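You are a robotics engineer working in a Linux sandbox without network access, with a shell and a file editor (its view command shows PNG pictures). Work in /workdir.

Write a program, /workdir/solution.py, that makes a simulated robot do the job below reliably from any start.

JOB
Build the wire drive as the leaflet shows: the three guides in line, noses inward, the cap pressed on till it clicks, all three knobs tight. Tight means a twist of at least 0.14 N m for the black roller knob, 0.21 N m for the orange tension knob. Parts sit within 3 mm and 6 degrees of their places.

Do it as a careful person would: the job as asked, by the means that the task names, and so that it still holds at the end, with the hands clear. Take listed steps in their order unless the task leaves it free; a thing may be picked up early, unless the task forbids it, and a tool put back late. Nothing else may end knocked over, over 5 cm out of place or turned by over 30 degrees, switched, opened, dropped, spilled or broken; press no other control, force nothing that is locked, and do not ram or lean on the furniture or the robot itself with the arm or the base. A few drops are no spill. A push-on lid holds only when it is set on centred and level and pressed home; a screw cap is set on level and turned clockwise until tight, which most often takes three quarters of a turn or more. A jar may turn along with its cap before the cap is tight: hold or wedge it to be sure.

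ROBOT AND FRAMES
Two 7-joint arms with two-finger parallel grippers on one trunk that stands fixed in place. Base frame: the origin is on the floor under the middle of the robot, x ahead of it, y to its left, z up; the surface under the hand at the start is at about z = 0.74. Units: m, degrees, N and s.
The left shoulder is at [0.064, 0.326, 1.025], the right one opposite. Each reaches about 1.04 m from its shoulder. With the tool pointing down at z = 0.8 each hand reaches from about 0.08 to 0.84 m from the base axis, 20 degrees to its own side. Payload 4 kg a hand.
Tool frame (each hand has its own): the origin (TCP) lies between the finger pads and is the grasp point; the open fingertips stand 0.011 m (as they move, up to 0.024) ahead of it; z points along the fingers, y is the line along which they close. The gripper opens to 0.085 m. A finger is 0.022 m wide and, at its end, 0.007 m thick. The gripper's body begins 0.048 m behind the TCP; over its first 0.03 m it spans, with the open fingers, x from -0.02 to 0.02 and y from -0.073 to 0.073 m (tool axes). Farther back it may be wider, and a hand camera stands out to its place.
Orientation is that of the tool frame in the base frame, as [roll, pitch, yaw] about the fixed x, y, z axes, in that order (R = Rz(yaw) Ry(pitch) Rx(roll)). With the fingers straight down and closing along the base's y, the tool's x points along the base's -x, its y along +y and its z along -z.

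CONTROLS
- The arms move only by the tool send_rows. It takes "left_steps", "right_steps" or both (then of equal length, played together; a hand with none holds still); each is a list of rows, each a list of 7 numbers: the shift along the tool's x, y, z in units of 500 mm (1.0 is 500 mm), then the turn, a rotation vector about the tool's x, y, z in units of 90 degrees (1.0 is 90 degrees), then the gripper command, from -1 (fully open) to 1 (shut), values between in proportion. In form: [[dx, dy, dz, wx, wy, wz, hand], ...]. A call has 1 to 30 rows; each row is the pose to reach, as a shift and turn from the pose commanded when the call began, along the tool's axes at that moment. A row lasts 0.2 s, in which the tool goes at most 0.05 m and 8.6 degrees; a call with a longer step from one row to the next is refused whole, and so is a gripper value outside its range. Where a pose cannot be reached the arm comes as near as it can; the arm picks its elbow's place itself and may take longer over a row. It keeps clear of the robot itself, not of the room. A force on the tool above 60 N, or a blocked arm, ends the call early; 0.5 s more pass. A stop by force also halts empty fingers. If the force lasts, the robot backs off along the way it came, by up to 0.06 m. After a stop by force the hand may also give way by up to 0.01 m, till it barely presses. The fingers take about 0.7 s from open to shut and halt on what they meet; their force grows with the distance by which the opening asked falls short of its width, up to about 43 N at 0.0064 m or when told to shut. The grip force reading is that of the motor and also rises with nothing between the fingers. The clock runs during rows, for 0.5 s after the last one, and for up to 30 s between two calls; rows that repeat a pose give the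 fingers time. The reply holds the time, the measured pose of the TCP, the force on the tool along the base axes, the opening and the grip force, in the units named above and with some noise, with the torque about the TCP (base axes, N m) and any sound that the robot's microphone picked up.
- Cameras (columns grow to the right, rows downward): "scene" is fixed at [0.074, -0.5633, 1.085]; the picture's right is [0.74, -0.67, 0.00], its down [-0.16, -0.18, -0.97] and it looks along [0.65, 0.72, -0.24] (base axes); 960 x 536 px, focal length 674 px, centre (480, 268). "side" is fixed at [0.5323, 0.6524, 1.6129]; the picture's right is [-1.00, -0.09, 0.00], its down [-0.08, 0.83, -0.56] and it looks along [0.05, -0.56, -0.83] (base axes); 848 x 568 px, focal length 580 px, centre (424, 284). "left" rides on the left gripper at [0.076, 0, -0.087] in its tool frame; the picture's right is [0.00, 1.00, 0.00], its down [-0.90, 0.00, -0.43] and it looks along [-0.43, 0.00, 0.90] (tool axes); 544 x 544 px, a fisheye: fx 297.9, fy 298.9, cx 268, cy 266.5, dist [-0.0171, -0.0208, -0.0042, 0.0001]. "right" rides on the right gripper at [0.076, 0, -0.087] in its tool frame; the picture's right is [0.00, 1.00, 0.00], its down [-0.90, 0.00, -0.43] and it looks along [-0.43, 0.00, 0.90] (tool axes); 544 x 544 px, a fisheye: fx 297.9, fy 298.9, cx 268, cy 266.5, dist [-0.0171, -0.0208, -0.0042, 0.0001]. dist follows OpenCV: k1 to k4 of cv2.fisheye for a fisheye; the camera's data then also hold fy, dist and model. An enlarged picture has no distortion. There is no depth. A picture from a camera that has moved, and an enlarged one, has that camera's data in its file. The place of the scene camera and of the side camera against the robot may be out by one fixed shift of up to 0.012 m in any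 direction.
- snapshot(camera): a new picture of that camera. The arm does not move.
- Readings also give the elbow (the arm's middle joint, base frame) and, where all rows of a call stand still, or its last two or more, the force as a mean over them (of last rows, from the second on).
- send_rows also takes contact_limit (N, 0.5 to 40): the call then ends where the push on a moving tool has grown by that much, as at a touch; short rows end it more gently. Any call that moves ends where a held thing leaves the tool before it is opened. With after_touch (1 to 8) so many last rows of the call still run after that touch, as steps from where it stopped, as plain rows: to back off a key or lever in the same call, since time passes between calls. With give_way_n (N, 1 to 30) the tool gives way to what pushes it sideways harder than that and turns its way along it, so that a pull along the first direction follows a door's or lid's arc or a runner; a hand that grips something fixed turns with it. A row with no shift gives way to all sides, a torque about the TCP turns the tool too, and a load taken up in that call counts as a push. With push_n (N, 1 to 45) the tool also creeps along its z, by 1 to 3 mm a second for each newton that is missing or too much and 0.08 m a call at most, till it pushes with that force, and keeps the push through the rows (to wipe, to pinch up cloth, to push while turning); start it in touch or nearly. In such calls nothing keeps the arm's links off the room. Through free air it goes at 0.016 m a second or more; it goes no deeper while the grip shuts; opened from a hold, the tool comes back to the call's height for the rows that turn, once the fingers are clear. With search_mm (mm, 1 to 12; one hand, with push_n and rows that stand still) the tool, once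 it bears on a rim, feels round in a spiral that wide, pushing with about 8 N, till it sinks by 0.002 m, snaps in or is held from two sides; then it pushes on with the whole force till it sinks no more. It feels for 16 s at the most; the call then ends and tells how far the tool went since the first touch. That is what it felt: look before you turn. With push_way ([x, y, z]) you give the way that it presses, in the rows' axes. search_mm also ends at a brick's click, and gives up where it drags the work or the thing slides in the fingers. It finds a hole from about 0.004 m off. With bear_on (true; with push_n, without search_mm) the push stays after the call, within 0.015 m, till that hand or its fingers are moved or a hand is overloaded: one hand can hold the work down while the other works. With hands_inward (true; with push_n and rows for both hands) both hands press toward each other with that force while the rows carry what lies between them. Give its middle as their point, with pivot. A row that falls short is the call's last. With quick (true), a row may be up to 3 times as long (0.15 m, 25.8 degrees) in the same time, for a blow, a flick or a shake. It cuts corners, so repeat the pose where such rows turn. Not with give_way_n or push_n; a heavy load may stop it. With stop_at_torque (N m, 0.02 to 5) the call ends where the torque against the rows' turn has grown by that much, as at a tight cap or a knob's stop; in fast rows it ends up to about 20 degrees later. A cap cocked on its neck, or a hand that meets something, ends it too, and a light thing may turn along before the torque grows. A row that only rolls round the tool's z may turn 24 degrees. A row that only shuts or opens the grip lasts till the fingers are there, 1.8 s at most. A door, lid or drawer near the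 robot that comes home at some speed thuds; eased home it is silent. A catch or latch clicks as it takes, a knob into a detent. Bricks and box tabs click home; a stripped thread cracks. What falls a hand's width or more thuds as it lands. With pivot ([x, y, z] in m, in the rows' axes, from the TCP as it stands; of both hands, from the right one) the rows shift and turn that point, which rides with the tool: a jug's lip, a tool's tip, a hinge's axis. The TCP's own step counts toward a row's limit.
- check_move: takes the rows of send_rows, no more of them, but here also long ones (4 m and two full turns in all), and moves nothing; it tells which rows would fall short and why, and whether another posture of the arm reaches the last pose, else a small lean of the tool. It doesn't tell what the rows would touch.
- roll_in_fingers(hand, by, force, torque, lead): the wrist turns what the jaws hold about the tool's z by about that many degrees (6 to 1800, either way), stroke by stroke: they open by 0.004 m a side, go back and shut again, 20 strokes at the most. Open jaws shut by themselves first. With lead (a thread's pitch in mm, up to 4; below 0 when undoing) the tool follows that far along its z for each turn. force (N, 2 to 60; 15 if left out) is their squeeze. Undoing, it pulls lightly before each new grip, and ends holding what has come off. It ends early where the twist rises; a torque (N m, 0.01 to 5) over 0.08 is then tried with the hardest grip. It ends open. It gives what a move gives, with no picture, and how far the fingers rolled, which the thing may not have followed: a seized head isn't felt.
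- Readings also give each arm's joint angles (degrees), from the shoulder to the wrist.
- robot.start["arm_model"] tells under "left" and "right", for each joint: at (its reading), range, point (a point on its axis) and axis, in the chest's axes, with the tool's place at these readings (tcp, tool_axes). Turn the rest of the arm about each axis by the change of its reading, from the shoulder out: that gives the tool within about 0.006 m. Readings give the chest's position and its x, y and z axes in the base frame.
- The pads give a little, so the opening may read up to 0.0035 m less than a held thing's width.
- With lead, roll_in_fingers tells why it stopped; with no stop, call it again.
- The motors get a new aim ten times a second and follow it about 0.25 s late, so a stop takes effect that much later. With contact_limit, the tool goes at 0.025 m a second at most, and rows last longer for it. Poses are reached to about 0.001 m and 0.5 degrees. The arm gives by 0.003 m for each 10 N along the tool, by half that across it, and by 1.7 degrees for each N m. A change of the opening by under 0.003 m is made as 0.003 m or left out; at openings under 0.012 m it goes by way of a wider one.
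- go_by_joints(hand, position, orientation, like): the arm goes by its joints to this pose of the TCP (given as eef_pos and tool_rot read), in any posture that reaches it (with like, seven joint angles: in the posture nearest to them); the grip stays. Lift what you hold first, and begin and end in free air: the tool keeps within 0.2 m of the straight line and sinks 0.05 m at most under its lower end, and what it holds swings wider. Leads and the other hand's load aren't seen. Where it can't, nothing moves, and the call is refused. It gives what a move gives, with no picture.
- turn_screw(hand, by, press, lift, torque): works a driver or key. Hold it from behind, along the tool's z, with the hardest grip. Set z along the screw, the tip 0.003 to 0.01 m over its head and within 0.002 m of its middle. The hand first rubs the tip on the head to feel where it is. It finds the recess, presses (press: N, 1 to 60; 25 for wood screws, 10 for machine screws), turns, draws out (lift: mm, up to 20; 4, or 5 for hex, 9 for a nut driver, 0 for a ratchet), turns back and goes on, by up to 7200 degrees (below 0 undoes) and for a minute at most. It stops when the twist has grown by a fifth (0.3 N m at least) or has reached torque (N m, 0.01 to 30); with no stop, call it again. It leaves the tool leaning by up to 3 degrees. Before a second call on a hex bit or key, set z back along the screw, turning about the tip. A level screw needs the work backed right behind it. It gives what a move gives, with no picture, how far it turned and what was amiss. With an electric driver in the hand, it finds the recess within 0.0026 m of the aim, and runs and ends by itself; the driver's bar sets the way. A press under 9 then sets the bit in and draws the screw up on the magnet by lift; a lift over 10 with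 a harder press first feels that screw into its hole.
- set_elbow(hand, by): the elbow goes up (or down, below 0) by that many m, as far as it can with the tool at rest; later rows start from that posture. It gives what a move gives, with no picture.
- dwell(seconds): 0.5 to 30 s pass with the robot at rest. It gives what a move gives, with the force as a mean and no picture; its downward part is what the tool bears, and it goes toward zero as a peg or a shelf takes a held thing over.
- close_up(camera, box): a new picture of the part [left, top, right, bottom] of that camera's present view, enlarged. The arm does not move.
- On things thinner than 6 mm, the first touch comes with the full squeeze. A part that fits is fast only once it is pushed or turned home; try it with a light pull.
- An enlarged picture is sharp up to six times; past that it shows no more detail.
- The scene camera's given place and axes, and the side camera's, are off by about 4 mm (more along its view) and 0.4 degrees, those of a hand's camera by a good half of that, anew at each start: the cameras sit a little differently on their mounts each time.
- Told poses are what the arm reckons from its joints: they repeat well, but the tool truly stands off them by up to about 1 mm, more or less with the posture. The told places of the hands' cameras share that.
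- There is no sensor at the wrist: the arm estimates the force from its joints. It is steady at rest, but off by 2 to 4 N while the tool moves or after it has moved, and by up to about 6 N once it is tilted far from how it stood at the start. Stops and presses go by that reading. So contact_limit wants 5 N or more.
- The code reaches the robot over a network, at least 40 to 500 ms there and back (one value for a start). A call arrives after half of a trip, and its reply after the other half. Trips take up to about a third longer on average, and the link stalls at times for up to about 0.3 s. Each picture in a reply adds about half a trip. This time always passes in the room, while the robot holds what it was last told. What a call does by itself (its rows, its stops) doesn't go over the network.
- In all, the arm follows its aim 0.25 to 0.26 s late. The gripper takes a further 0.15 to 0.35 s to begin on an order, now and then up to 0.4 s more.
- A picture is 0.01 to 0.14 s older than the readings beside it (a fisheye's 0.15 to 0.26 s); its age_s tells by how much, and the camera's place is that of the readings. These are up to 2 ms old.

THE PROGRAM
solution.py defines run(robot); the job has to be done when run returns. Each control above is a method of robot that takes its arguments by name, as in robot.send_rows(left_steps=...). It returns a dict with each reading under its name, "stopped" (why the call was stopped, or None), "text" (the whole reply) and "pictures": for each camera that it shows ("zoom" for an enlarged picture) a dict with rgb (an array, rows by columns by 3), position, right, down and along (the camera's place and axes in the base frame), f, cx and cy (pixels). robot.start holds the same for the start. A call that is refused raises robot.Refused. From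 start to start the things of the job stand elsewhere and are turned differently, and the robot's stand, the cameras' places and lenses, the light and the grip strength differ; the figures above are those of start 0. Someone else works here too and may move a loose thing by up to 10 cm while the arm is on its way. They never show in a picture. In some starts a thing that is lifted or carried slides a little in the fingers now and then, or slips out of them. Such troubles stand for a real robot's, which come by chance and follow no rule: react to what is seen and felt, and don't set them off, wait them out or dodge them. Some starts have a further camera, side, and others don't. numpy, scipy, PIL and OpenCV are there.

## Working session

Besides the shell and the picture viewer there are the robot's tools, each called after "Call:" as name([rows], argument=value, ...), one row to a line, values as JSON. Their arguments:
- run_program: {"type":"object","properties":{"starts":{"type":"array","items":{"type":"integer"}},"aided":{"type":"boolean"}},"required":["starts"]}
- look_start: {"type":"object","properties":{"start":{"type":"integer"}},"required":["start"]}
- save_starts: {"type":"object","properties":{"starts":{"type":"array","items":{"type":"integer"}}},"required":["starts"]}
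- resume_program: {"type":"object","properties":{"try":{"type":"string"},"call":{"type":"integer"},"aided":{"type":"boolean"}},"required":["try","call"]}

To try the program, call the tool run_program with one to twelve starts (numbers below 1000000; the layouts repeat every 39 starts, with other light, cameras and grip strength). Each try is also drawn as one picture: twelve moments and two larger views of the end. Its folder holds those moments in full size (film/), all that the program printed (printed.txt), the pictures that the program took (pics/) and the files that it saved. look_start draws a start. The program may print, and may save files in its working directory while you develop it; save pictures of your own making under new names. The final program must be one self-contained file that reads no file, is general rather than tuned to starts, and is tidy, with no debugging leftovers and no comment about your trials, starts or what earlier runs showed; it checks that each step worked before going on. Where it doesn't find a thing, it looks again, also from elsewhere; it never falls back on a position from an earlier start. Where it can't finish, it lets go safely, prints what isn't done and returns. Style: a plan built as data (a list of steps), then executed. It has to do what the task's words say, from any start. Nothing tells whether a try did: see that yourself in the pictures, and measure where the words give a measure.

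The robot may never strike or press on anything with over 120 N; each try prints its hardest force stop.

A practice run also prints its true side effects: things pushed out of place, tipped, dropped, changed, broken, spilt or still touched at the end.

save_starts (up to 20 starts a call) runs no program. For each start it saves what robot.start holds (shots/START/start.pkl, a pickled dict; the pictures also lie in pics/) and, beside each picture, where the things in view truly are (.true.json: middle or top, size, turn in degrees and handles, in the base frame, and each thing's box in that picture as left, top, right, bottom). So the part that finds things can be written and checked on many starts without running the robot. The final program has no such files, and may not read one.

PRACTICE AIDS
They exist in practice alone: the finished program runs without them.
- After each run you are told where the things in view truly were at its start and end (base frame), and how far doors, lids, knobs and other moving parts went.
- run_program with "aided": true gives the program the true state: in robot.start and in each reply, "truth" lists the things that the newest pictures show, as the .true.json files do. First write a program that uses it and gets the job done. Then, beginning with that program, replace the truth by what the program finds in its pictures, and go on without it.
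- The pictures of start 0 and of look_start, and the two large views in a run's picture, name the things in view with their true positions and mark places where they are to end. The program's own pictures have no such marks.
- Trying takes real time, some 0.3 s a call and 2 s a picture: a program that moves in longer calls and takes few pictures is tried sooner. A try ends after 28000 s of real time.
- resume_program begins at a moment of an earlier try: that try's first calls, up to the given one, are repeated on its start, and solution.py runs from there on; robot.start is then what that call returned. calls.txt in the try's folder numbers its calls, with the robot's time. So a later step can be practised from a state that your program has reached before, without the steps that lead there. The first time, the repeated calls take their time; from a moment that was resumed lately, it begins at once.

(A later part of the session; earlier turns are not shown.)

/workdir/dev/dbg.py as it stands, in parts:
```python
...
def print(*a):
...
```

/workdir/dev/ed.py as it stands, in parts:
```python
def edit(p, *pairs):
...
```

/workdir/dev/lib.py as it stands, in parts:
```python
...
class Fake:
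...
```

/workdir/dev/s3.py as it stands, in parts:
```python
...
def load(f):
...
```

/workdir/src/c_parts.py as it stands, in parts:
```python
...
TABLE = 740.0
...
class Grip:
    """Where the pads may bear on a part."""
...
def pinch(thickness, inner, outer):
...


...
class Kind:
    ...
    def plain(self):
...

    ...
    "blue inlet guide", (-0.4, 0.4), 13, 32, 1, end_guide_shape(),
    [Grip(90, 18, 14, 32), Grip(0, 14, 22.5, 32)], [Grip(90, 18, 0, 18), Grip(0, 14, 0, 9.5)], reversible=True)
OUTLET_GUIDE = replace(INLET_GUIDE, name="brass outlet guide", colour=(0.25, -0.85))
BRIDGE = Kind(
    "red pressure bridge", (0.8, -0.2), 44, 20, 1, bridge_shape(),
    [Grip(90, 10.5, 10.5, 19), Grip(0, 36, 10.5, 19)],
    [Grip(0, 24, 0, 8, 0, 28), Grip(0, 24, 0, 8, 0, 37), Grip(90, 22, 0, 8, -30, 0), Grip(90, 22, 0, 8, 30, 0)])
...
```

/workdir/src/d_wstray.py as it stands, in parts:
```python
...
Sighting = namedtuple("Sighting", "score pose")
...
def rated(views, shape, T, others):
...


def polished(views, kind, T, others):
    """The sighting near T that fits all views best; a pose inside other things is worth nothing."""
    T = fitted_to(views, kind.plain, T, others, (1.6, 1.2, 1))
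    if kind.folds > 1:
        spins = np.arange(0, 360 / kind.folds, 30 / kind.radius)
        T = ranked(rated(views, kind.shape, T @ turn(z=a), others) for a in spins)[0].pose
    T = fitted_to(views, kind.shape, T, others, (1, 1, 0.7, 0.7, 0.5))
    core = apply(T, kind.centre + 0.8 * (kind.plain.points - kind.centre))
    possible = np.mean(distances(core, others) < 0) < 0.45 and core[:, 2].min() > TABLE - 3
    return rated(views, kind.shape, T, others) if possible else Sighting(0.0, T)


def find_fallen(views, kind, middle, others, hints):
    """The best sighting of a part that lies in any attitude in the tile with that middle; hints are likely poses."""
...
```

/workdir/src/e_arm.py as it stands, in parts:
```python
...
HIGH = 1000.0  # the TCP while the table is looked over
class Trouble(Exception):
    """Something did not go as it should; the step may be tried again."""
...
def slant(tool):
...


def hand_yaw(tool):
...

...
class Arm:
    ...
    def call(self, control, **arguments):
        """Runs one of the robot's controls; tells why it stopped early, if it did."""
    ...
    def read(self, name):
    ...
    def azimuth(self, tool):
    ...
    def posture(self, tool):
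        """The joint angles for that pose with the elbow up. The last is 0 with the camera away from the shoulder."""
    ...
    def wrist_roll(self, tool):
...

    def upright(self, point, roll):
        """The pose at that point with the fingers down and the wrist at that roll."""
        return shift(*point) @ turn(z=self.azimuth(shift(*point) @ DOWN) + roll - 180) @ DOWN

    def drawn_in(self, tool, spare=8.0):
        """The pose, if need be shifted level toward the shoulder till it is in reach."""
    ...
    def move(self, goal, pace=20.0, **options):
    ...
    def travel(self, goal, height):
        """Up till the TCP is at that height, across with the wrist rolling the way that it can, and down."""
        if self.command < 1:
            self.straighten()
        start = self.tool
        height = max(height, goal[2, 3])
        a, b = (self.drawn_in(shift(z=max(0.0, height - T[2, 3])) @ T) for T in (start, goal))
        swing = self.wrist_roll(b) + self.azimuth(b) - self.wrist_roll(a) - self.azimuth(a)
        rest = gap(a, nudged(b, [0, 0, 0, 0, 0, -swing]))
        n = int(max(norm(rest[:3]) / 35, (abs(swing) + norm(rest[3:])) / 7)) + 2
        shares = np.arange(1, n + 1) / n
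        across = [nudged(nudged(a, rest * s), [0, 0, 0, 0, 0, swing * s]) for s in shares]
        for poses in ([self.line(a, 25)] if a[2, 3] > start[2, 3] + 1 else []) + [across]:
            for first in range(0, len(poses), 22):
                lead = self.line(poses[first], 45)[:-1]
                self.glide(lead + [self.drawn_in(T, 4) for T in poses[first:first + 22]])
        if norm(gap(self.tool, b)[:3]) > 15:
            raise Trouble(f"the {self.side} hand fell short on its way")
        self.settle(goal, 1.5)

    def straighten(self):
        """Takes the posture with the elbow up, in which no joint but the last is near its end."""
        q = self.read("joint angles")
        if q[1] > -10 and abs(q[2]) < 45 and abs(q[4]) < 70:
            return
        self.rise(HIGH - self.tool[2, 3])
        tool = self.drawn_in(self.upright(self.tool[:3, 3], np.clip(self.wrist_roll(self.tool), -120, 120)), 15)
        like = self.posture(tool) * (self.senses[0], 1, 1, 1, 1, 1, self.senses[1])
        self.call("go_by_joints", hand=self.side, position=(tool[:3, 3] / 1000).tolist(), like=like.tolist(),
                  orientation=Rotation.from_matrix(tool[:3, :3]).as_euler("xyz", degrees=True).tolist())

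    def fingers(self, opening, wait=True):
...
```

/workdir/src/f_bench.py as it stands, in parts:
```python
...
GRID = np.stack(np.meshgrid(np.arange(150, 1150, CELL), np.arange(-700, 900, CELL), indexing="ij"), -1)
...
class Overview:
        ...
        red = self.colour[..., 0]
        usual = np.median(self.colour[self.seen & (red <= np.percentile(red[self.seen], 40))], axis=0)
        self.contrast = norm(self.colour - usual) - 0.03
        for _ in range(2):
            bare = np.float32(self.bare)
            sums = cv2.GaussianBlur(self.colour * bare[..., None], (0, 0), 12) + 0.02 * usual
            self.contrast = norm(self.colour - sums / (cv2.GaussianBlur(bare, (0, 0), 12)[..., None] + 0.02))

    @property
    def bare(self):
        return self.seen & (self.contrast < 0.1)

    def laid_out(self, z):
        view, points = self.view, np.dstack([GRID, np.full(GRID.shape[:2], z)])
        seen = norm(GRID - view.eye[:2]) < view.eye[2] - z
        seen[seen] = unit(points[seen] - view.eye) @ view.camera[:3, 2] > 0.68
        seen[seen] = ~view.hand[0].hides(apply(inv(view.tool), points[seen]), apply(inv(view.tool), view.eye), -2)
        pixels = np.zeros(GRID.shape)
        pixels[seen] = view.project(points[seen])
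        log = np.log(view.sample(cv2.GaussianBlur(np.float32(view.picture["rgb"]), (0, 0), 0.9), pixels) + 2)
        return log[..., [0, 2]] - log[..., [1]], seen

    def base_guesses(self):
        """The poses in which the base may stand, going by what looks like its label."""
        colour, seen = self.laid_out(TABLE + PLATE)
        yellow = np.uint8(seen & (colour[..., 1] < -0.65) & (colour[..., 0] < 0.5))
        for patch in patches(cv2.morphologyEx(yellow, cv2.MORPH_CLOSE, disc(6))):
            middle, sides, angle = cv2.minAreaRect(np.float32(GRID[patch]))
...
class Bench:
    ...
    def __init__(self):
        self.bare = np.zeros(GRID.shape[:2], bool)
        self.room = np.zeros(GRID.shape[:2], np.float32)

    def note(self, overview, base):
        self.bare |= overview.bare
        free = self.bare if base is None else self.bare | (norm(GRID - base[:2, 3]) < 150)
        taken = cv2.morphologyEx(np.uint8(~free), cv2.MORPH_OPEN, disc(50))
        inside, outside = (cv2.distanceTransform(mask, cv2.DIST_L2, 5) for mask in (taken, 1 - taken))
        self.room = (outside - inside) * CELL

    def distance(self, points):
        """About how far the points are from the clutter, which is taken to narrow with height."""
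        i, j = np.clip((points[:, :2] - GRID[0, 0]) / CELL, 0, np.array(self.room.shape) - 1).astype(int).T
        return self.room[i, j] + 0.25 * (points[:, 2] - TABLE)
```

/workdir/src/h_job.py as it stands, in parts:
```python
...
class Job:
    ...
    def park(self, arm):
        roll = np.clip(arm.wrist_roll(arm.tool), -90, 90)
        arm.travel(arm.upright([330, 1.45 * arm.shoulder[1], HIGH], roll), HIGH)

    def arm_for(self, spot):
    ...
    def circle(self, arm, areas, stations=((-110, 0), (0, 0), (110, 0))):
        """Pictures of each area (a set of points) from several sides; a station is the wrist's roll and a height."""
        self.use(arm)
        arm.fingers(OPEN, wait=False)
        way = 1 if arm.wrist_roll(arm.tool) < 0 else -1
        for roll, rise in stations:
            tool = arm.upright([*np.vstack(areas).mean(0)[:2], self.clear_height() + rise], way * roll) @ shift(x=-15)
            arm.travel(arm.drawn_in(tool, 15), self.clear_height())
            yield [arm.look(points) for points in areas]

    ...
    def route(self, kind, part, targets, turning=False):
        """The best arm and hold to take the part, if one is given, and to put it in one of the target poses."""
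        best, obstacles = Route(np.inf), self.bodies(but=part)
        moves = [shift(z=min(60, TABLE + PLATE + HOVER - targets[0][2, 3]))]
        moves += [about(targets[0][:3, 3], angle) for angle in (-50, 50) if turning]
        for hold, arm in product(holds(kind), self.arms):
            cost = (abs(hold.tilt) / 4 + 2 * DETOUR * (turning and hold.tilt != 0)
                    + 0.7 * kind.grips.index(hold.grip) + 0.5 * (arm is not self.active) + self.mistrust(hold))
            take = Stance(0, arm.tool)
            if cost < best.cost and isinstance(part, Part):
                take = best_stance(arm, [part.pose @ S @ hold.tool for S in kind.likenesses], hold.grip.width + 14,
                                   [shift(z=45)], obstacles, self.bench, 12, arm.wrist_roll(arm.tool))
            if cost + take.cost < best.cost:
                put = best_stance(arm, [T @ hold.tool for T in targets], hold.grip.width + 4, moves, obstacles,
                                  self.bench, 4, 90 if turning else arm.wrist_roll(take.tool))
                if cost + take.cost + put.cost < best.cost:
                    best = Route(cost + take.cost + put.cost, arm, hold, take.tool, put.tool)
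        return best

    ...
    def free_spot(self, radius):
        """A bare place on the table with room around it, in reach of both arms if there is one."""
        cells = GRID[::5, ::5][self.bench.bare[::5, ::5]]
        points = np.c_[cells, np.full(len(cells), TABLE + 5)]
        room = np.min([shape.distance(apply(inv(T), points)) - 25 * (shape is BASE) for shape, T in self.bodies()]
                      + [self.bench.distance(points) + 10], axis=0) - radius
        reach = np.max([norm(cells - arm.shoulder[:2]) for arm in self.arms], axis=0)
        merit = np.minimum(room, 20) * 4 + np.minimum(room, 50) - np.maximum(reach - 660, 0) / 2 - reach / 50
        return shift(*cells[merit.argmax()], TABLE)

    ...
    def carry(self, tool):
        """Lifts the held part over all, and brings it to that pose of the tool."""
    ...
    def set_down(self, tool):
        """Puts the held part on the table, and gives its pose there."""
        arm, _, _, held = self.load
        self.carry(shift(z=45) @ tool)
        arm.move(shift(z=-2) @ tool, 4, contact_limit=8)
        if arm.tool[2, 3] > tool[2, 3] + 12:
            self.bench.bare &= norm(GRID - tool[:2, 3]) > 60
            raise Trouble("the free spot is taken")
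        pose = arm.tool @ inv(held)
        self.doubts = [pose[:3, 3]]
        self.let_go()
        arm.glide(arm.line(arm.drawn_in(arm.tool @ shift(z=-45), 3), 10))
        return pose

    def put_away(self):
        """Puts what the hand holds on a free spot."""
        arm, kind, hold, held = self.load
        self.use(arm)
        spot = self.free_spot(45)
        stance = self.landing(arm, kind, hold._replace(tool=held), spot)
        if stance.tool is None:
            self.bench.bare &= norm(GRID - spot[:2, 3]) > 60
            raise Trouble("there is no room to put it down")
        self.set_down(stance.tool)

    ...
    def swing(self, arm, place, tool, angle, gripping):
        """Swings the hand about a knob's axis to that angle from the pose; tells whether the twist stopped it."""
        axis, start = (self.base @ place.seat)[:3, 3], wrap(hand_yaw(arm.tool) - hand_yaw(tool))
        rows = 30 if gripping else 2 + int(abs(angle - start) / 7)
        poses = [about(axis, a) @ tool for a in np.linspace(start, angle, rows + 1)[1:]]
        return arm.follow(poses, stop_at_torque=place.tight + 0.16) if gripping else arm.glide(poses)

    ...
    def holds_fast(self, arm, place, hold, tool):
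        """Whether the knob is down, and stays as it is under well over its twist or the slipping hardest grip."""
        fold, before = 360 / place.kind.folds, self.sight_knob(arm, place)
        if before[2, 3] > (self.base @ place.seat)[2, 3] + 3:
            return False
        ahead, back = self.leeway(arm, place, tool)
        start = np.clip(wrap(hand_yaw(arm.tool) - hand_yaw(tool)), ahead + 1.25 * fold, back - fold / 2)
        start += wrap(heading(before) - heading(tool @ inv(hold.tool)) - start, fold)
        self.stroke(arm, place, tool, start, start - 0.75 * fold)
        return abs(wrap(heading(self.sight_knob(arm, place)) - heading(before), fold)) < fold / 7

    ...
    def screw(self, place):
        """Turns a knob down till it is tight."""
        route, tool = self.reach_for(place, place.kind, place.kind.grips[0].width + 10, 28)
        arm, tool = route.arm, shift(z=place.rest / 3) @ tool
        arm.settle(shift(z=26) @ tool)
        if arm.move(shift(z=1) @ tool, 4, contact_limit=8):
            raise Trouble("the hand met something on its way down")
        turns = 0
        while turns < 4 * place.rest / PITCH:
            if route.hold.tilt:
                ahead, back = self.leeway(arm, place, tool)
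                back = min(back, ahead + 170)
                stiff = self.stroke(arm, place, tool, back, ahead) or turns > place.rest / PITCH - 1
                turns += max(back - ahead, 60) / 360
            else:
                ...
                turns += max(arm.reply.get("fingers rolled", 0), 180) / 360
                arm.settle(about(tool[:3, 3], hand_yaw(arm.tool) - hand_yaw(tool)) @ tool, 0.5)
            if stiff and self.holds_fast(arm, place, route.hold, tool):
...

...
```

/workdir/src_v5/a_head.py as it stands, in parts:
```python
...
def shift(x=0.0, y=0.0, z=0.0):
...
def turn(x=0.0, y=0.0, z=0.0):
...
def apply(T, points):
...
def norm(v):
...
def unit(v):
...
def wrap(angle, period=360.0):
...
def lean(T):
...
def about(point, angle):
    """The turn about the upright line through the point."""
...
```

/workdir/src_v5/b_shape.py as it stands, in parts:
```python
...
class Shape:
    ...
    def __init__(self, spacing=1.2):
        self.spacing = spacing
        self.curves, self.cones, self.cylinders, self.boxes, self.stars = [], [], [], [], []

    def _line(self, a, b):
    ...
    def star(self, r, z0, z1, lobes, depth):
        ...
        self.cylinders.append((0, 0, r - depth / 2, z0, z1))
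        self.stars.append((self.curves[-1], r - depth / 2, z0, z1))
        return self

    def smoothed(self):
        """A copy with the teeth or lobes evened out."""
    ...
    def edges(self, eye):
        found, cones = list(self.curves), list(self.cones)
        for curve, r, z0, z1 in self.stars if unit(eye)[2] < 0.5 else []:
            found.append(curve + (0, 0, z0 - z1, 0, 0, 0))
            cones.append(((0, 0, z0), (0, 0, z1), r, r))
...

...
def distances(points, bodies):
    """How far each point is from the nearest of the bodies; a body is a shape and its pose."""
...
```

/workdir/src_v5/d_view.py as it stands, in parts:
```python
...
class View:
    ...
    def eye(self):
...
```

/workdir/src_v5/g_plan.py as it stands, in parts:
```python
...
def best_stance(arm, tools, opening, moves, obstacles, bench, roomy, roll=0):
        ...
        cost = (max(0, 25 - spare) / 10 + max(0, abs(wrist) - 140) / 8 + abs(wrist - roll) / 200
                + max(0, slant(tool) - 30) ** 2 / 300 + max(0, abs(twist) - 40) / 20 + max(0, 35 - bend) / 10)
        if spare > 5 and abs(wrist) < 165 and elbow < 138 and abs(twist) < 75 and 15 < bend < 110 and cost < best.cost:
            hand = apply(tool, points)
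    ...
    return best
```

View /tmp/a.jpg

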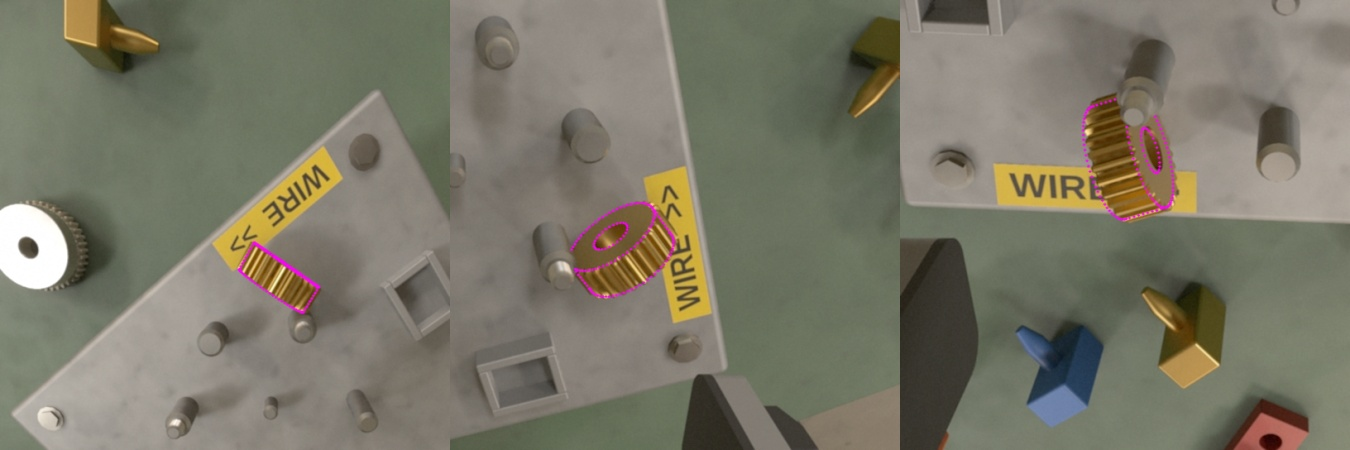

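```bash
cd /workdir && python3 - <<'EOF'
exec(open('/workdir/dev/lib.py').read())
def fk(start, side, q):
    m=start['arm_model'][side]; T=np.eye(4)
    for p,a,q0,qi in zip(m['point'],m['axis'],m['at'],q):
        p=np.array(p)*1000
        T=T@shift(*p)@turn(*np.array(a)*(qi-q0))@shift(*-p)
    tool=shift(*np.array(m['tcp'])*1000); tool[:3,:3]=np.array(m['tool_axes']).T
    return shift(*np.array(start['chest position'])*1000)@T@tool
F=Fake(8); arm=Arm(F,'left',[])
for q in ([2.3,51.4,-51.9,78.1,41.7,69.6,167.5],[10.8,45.5,-32,77.3,24.8,64.3,94.5],[0.4,85.4,-117.3,75.5,92.6,117.5,175.4]):
    T=fk(F.start,'left',q); print(T[:3,3], slant(T), arm.posture(T))
EOF
sed -n '806,824p' runs/021_start82/calls.txt | tr '\n' ';'; echo; grep -h go_by_joints runs/02[01]_*/log.txt | awk '{print $9,$10,$11,$12}' | tr -d '[]' | awk '$3<990 && $3>700' | wc -l;  grep -h go_by_joints runs/02[01]_*/log.txt | wc -l; grep go_by_joints runs/02[01]_*/log.txt | grep -vE " (999|1000|1001)\.[0-9 ]*\]" | cut -c1-170 | head -20
```

```text
[545.98  72.72 877.81] 0.8228951044151529 [-28.18  40.57   0.    79.39   0.57  59.38 163.33]
[546.64  72.63 878.01] 0.13915268930705338 [ -27.89   41.15    0.     78.17    0.02   60.82 -112.44]
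[544.93  73.58 905.79] 0.20227742626207146 [-27.92  38.9    0.    76.9    0.09  64.01 136.23]
806 1830.7 s send_rows;807 1831.7 s send_rows;808 1856.1 s roll_in_fingers;809 1857.7 s send_rows;810 1858.8 s send_rows;811 1859.8 s send_rows;812 1860.9 s send_rows;813 1861.2 s close_up;814 1867.3 s send_rows;815 1869.4 s send_rows;816 1870.8 s send_rows;817 1873.1 s send_rows;818 1873.5 s close_up;819 1875.1 s send_rows;820 1876.7 s send_rows;821 1892.6 s go_by_joints;822 1894.4 s send_rows;823 1899.2 s send_rows;824 1900.2 s send_rows;
2
184
runs/020_start42/log.txt:[4 12s]   call go_by_joints heard None None {} [ 435.9  326.3 1065.1] [ -0.8   9.4  -1.3  92.6   0.2  78.1 120. ] [-1.  -0.5  0. ]
runs/020_start45/log.txt:[3 9s]   call go_by_joints heard None None {} [ 446.   309.7 1103.8] [  1.2  10.2  -1.9  84.5   0.3  85.5 120.1] [ 0.1  0.5 -0.9]
runs/020_start48/log.txt:[1 3s]   call go_by_joints heard None None {} [ 431.  -160.2 1094.9] [ 23.   13.1  -1.9  82.4   0.4  84.5 119.7] [ 0.2 -1.3  0.6]
runs/020_start50/log.txt:[1 3s]   call go_by_joints heard None None {} [ 418.8 -190.1 1120.4] [ 19.5   9.7  -1.7  82.1   0.1  88.2 120.3] [-1.   0.2 -1. ]
runs/020_start50/log.txt:[6 14s]   call go_by_joints heard None None {} [ 466.5  277.9 1114. ] [  6.6  13.1  -0.5  79.   -0.1  87.8 120.3] [-0.9 -0.5 -0.2]
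runs/020_start51/log.txt:[1 3s]   call go_by_joints heard None None {} [ 418.7 -190.5 1077.4] [ 20.2  10.3  -1.1  89.1   0.3  80.6 119.9] [-1.2  0.  -0.2]
runs/020_start54/log.txt:[1 4s]   call go_by_joints heard None None {} [ 465.3 -279.9 1080. ] [  6.6  13.4  -0.2  84.7  -0.1  82.  120.4] [-0.7 -0.6 -0.5]
runs/020_start55/log.txt:[3 9s]   call go_by_joints heard None None {} [ 448.8  379.  1105.5] [  -6.9   10.6    0.5   83.7    0.    85.6 -119.9] [1.6 0.1 0.4]
runs/020_start57/log.txt:[4 11s]   call go_by_joints heard None None {} [ 468.1  277.7 1074.6] [  7.1  13.8   0.1  85.2  -0.1  80.9 120.2] [-1.6 -0.9 -0.5]
runs/021_start79/log.txt:[4 11s]   call go_by_joints heard None None {} [ 416.   350.3 1123.8] [  -1.     5.6    2.7   86.2   -0.1   88.1 -119.8] [-0.3  0.4 -1.3]
runs/021_start79/log.txt:[88 144s]   call go_by_joints heard None None {} [ 601.7   74.6 1002. ] [ 25.1  42.7  -0.1  51.5   0.2  85.8 111.2] [-1.4  0.3 -0.9]
runs/021_start81/log.txt:[3 21s]   call go_by_joints heard None None {} [ 440.2  318.4 1084.7] [  2.1   9.5   0.9  88.8  -0.4  81.7 120.3] [-0.5  1.4  0. ]
runs/021_start82/log.txt:[821 1893s]   call go_by_joints heard None None {} [615.8 -40.5 896.4] [  33.4   57.7   -0.8   40.3    0.7   81.8 -120.1] [ 0.6 -1.1  0.1]
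runs/021_start84/log.txt:[3 10s]   call go_by_joints heard None None {} [ 459.9  422.1 1132.7] [ -11.7   13.3    1.9   75.2   -0.3   91.7 -119.6] [ 0.3  0.5 -1. ]
runs/021_start85/log.txt:[1 4s]   call go_by_joints heard None None {} [ 417.5 -192.  1110.2] [ 19.1   9.7  -2.2  84.    0.4  86.5 119.7] [ 0.  -0.1 -1.2]
runs/021_start85/log.txt:[4 15s]   call go_by_joints heard None None {} [ 474.4  266.9 1084. ] [  8.8  14.8   0.5  82.1  -0.1  83.2 120. ] [-0.7 -1.7  3.1]
runs/021_start89/log.txt:[1 3s]   call go_by_joints heard None None {} [ 505.7 -199.2 1045.6] [ 14.7  21.8  -2.   79.3   0.6  78.9 119.6] [ 0.8 -0.8 -3.3]
runs/021_start90/log.txt:[1 3s]   call go_by_joints heard None None {} [ 427.2 -169.5 1081.2] [ 21.7  12.3  -2.   86.    0.2  81.6 119.9] [ 0.3 -0.1  1.4]
runs/021_start90/log.txt:[672 1076s]   call go_by_joints heard None None {} [404.6 210.  998.8] [ 56.8  51.2  -2.2  35.2   1.8  93.8 105.5] [-1.1  1.6  2.5]
runs/021_start90/log.txt:[1407 2581s]   call go_by_joints heard None None {} [448.4 -94.  933.1] [  47.4   41.2    0.    67.1    0.1   71.8 -120. ] [0.3 0.8 0.4]
```

```bash
cd /workdir && python3 - <<'EOF'
exec(open('dev/ed.py').read())
edit('e_arm.py',
 ('''    def upright(self, point, roll):''', '''    @property
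    def roll(self):
        """The wrist's roll now, which may be past half a turn."""
        joint = self.senses[1] * self.read("joint angles")[6]
        return joint + wrap(self.wrist_roll(self.tool) - joint)

    def swung(self, tool):
        """How far the hand is turned from that pose about the upright, the way that the wrist has gone."""
        rolled = self.roll - self.wrist_roll(tool)
        return rolled + wrap(hand_yaw(self.tool) - hand_yaw(tool) - rolled)

    def upright(self, point, roll):'''),
 ('''self.wrist_roll(b) + self.azimuth(b) - self.wrist_roll(a) - self.azimuth(a)''', '''self.wrist_roll(b) + self.azimuth(b) - self.roll - self.azimuth(a)'''),
 ('''        tool = self.drawn_in(self.upright(self.tool[:3, 3], np.clip(self.wrist_roll(self.tool), -120, 120)), 15)
        like = self.posture(tool) * (self.senses[0], 1, 1, 1, 1, 1, self.senses[1])
        self.call("go_by_joints", hand=self.side, position=(tool[:3, 3] / 1000).tolist(), like=like.tolist(),
                  orientation=Rotation.from_matrix(tool[:3, :3]).as_euler("xyz", degrees=True).tolist())
''', '''        tool = self.drawn_in(self.upright(self.tool[:3, 3], np.clip(self.roll, -120, 120)), 15)
        like = self.posture(tool) * (self.senses[0], 1, 1, 1, 1, 1, self.senses[1])
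        if tool[2, 3] > HIGH - 20:
            self.call("go_by_joints", hand=self.side, position=(tool[:3, 3] / 1000).tolist(), like=like.tolist(),
                      orientation=Rotation.from_matrix(tool[:3, :3]).as_euler("xyz", degrees=True).tolist())
'''))
edit('h_job.py',
 ("""        roll = np.clip(arm.wrist_roll(arm.tool), -90, 90)
        arm.travel(arm.upright([330, 1.45 * arm.shoulder[1], HIGH], roll), HIGH)
""", """        arm.travel(arm.upright([330, 1.45 * arm.shoulder[1], HIGH], np.clip(arm.roll, -90, 90)), HIGH)
"""),
 ("way = 1 if arm.wrist_roll(arm.tool) < 0 else -1", "way = 1 if arm.roll < 0 else -1"),
 ("obstacles, self.bench, 12, arm.wrist_roll(arm.tool))", "obstacles, self.bench, 12, arm.roll)"),
 ("(self.base @ place.seat)[:3, 3], wrap(hand_yaw(arm.tool) - hand_yaw(tool))", "(self.base @ place.seat)[:3, 3], arm.swung(tool)"),
 ("np.clip(wrap(hand_yaw(arm.tool) - hand_yaw(tool)), ahead", "np.clip(arm.swung(tool), ahead"),
 ("about(tool[:3, 3], hand_yaw(arm.tool) - hand_yaw(tool))", "about(tool[:3, 3], arm.swung(tool))"),
 ('''        arm, _, _, held = self.load
        self.carry(shift(z=45) @ tool)
        arm.move(shift(z=-2) @ tool, 4, contact_limit=8)
        if arm.tool[2, 3] > tool[2, 3] + 12:
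            self.bench.bare &= norm(GRID - tool[:2, 3]) > 60
            raise Trouble("the free spot is taken")
''', '''        arm, _, _, held = self.load
        self.bench.claim(tool)
        self.carry(shift(z=45) @ tool)
        arm.move(shift(z=-2) @ tool, 4, contact_limit=8)
        if arm.tool[2, 3] > tool[2, 3] + 12:
            raise Trouble("the free spot is taken")
'''),
 ("            self.bench.bare &= norm(GRID - spot[:2, 3]) > 60\n", "            self.bench.claim(spot)\n"),
 ("cells = GRID[::5, ::5][self.bench.bare[::5, ::5]]", "cells = GRID[::5, ::5][self.bench.vacant[::5, ::5]]"),
)
edit('f_bench.py',
 ("""        self.bare = np.zeros(GRID.shape[:2], bool)
""", """        self.bare = np.zeros(GRID.shape[:2], bool)
        self.vacant = self.bare.copy()
"""),
 ("""        self.bare |= overview.bare
""", """        self.bare |= overview.bare
        self.vacant |= overview.bare
"""),
 ("""    def distance(self, points):
        \"\"\"About""", """    def claim(self, spot):
        \"\"\"Keeps a spot from being chosen again till it is seen bare anew.\"\"\"
        self.vacant &= norm(GRID - spot[:2, 3]) > 70

    def distance(self, points):
        \"\"\"About"""))
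edit('g_plan.py',
 ("max(0, abs(twist) - 40) / 20 + max(0, 35 - bend) / 10)", "max(0, abs(twist) - 40) / 20 + max(0, 35 - bend, bend - 90) / 10)"),
 ("15 < bend < 110", "12 < bend < 104"))
edit('c_parts.py',
 ("[Grip(90, 18, 0, 18), Grip(0, 14, 0, 9.5)], reversible=True)", "[Grip(90, 18, 0, 18), Grip(0, 14, 0, 9.5), pinch(32, -6, 6)],\n    reversible=True)"))
edit('b_shape.py',
 ("""        self.curves, self.cones, self.cylinders, self.boxes, self.stars = [], [], [], [], []
""", """        self.curves, self.cones, self.cylinders, self.boxes, self.stars, self.ribs = [], [], [], [], [], []
"""),
 ("""        self.stars.append((self.curves[-1], r - depth / 2, z0, z1))
""", """        self.stars.append((self.curves[-1], r - depth / 2, z0, z1))
        for x, y, _ in apply(turn(), [(r * np.cos(a), r * np.sin(a), 0) for a in np.arange(lobes) * 2 * np.pi / lobes]):
            self.ribs.append(self._line((x, y, z0 + 1), (x, y, z1 - 1))[::2])
"""),
 ("""        found, cones = list(self.curves), list(self.cones)
""", """        found, cones = list(self.curves), list(self.cones)
        found += [rib for rib in self.ribs if unit(rib[0, :2]) @ unit(eye)[:2] > 0.72]
"""))
edit('b_shape.py', ("""        for x, y, _ in apply(turn(), [(r * np.cos(a), r * np.sin(a), 0) for a in np.arange(lobes) * 2 * np.pi / lobes]):
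""", """        for x, y in (r * turn(z=360 * k / lobes)[:2, 0] for k in range(lobes)):
"""))
edit('d_wstray.py',
 ('''    core = apply(T, kind.centre + 0.8 * (kind.plain.points - kind.centre))
    possible = np.mean(distances(core, others) < 0) < 0.45 and core[:, 2].min() > TABLE - 3
    return rated(views, kind.shape, T, others) if possible else Sighting(0.0, T)
''', '''    skin = apply(T, kind.plain.points)
    core, height = 0.8 * skin + 0.2 * apply(T, kind.centre), skin[:, 2].min() - TABLE
    if np.mean(distances(core, others) < 0) > 0.45 or distances(skin, others).min() < -3.3 or height < -5:
        return Sighting(0.0, T)
    return Sighting(rated(views, kind.shape, T, others).score, shift(z=-height) @ T if height < 5 else T)
'''),
 ("""fits all views best; a pose inside other things is worth nothing.\"\"\"""", """fits all views best, let down on the table if it is close to that; a pose inside
    other things is worth nothing.\"\"\""""))
EOF
cat > dev/s4.py <<'EOF'
exec(open('/workdir/dev/s3.py').read())
def one(f):
    d = load(f); kind = d['kind']
    if not d['true'] or len(d['true'][0]) != 3: return None
    c = np.array(d['true'][0][1], float); tilt = d['true'][0][2]
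    ms = np.array(d['middles']); i = int(np.argmin(norm(ms[:, :2] - c[:2])))
    if norm(ms[i] - c) > 45 or tilt in (0, 1, 180) and kind is not BRIDGE: return None
    s = find_fallen(d['tiles'][i], kind, ms[i], d['others'], d['hints'])
    return f"{f[18:-4]:18s} {kind.name[-13:]:14s} {'B' if c[2]>800 else 'T'} {s.score:.2f} tilt {lean(s.pose):.0f}/{tilt} err {np.round(apply(s.pose, kind.centre) - c)}"
if __name__ == '__main__':
    from multiprocessing import Pool
    fs = sorted(glob.glob('/workdir/runs/021_*/ex_*.pkl'))
    for r in Pool(2).imap(one, fs):
        if r: print(r, flush=True)
EOF
OMP_NUM_THREADS=1 timeout 560 python3 dev/s4.py > /tmp/s4.txt; wc -l /tmp/s4.txt; cat /tmp/s4.txt | cut -c6-
```

```text
42 /tmp/s4.txt
79/ex_0170    brass pinion   B 0.40 tilt 90/90 err [-1. -1.  0.]
79/ex_0256    brass pinion   B 0.41 tilt 89/90 err [-1. -1. -0.]
79/ex_0359    brass pinion   B 0.35 tilt 91/90 err [ 0. -0.  0.]
81/ex_0174     centre guide  T 0.56 tilt 90/90 err [1. 1. 0.]
81/ex_0211     centre guide  T 0.52 tilt 92/90 err [-0.  0.  0.]
81/ex_0248     centre guide  T 0.50 tilt 90/90 err [-1.  0.  0.]
81/ex_0292     centre guide  T 0.47 tilt 91/90 err [-1.  1.  0.]
81/ex_0337     centre guide  T 0.43 tilt 92/90 err [-1. -0.  2.]
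81/ex_0405     centre guide  T 0.45 tilt 94/90 err [-1. -0.  1.]
81/ex_0457     centre guide  T 0.50 tilt 91/90 err [-0.  1.  0.]
81/ex_0503     centre guide  T 0.45 tilt 89/90 err [-2.  0.  0.]
81/ex_0574     centre guide  T 0.45 tilt 90/90 err [-0.  0.  2.]
82/ex_0203     centre guide  T 0.61 tilt 91/90 err [1. 0. 0.]
82/ex_0235     centre guide  T 0.59 tilt 92/90 err [-0. -0.  0.]
82/ex_0707    k roller knob  T 0.55 tilt 91/91 err [-0. -0.  0.]
82/ex_1248    e inlet guide  T 0.73 tilt 90/90 err [-0.  0. -7.]
84/ex_0577    ck drive gear  T 0.52 tilt 90/90 err [-0.  1. -0.]
84/ex_0818    k roller knob  T 0.00 tilt 42/91 err [-8.  7. -7.]
84/ex_0906    k roller knob  T 0.00 tilt 35/91 err [-6.  6. -7.]
84/ex_1055    k roller knob  T 0.00 tilt 39/91 err [-7.  6. -6.]
84/ex_1168    k roller knob  T 0.00 tilt 28/91 err [-11.   8.  -7.]
84/ex_1323    k roller knob  T 0.00 tilt 4/91 err [ 1.  1. -6.]
84/ex_1340    k roller knob  T 0.50 tilt 92/91 err [ 1. -1.  0.]
84/ex_1422    k roller knob  T 0.32 tilt 173/91 err [-2.  1. -0.]
84/ex_1502    k roller knob  T 0.57 tilt 92/91 err [-0.  0.  0.]
85/ex_0810    essure bridge  T 0.84 tilt 1/0 err [5. 8. 1.]
87/ex_0219     centre guide  T 0.63 tilt 87/90 err [ 0. -0.  1.]
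87/ex_0452    ck drive gear  B 0.60 tilt 89/89 err [-0.  1. -1.]
87/ex_0987    essure roller  T 0.63 tilt 94/94 err [-0. -0. -0.]
87/ex_1186    essure bridge  T 0.84 tilt 1/0 err [-2. -9.  0.]
87/ex_1234    essure bridge  T 0.84 tilt 1/0 err [-6. -7.  1.]
89/ex_0884     outlet guide  T 0.73 tilt 90/90 err [ 3. -7. -0.]
90/ex_0139    brass pinion   T 0.00 tilt 60/120 err [-1.  0. -2.]
90/ex_0647    brass pinion   T 0.00 tilt 10/120 err [ -2. -24.  -4.]
94/ex_0281    low shaft cap  T 0.51 tilt 9/88 err [ 0.  1. -0.]
94/ex_0301    low shaft cap  T 0.59 tilt 89/88 err [0. 1. 0.]
94/ex_0860    e inlet guide  T 0.69 tilt 90/90 err [-0.  0. -7.]
95/ex_0886    essure roller  T 0.58 tilt 94/94 err [ 0. -0. -0.]
96/ex_0402    ck drive gear  T 0.47 tilt 91/90 err [-1.  0.  1.]
96/ex_0465    ck drive gear  T 0.52 tilt 90/90 err [-1.  0.  1.]
96/ex_0703    k roller knob  T 0.53 tilt 90/91 err [1. 1. 1.]
96/ex_1035    essure bridge  T 0.81 tilt 0/0 err [9. 3. 0.]
```

```bash
cd /workdir; ls; wc -l src/*.py; cat build.sh; cat dev/s3.py dev/s4.py
```

```text
__pycache__
build.sh
dev
g1.pkl
g1b.pkl
pics
runs
shots
solution.py
src
src_v1
src_v2
src_v3
src_v4
src_v5
start0
truth0.pkl
   90 src/a_head.py
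  143 src/b_shape.py
  174 src/c_parts.py
  195 src/d_view.py
  103 src/d_wstray.py
  240 src/e_arm.py
  102 src/f_bench.py
   60 src/g_plan.py
  643 src/h_job.py
 1750 total
#!/bin/bash
cd /workdir; cat src/*.py "$@" > solution.py; python3 -m py_compile solution.py
exec(open('/workdir/dev/lib.py').read())
cv2.setNumThreads(1)
KN = {k.name: k for k in KINDS}
def load(f):
    d = pickle.load(open(f, 'rb'))
    d['others'] = [(BASE, d['base'])] + [(PLACES[i].kind.shape, d['base'] @ PLACES[i].seat) for i in d['seated']] + [(KN[n].shape, T) for n, T in d['parts']]
    d['tiles'] = [[View(p, t, m, 85) for p, t, m in vs] for vs in zip(*d['views'])]
    d['kind'] = KN[d['kind']]
    return d
def job_of(f, d):
    n = int(f.split('start')[1].split('/')[0]) % 39
    job = Job(Fake(n)); job.base = d['base']; job.seated = [PLACES[i] for i in d['seated']]; job.parts = [Part(KN[n], T) for n, T in d['parts']]
    job.bench.bare = (GRID[..., 0] > 380) & (GRID[..., 0] < 800) & (GRID[..., 1] > -350) & (GRID[..., 1] < 550)
    job.bench.room[:] = 100
    return job
exec(open('/workdir/dev/s3.py').read())
def one(f):
    d = load(f); kind = d['kind']
    if not d['true'] or len(d['true'][0]) != 3: return None
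    c = np.array(d['true'][0][1], float); tilt = d['true'][0][2]
    ms = np.array(d['middles']); i = int(np.argmin(norm(ms[:, :2] - c[:2])))
    if norm(ms[i] - c) > 45 or tilt in (0, 1, 180) and kind is not BRIDGE: return None
    s = find_fallen(d['tiles'][i], kind, ms[i], d['others'], d['hints'])
    return f"{f[18:-4]:18s} {kind.name[-13:]:14s} {'B' if c[2]>800 else 'T'} {s.score:.2f} tilt {lean(s.pose):.0f}/{tilt} err {np.round(apply(s.pose, kind.centre) - c)}"
if __name__ == '__main__':
    from multiprocessing import Pool
    fs = sorted(glob.glob('/workdir/runs/021_*/ex_*.pkl'))
    for r in Pool(2).imap(one, fs):
        if r: print(r, flush=True)
```

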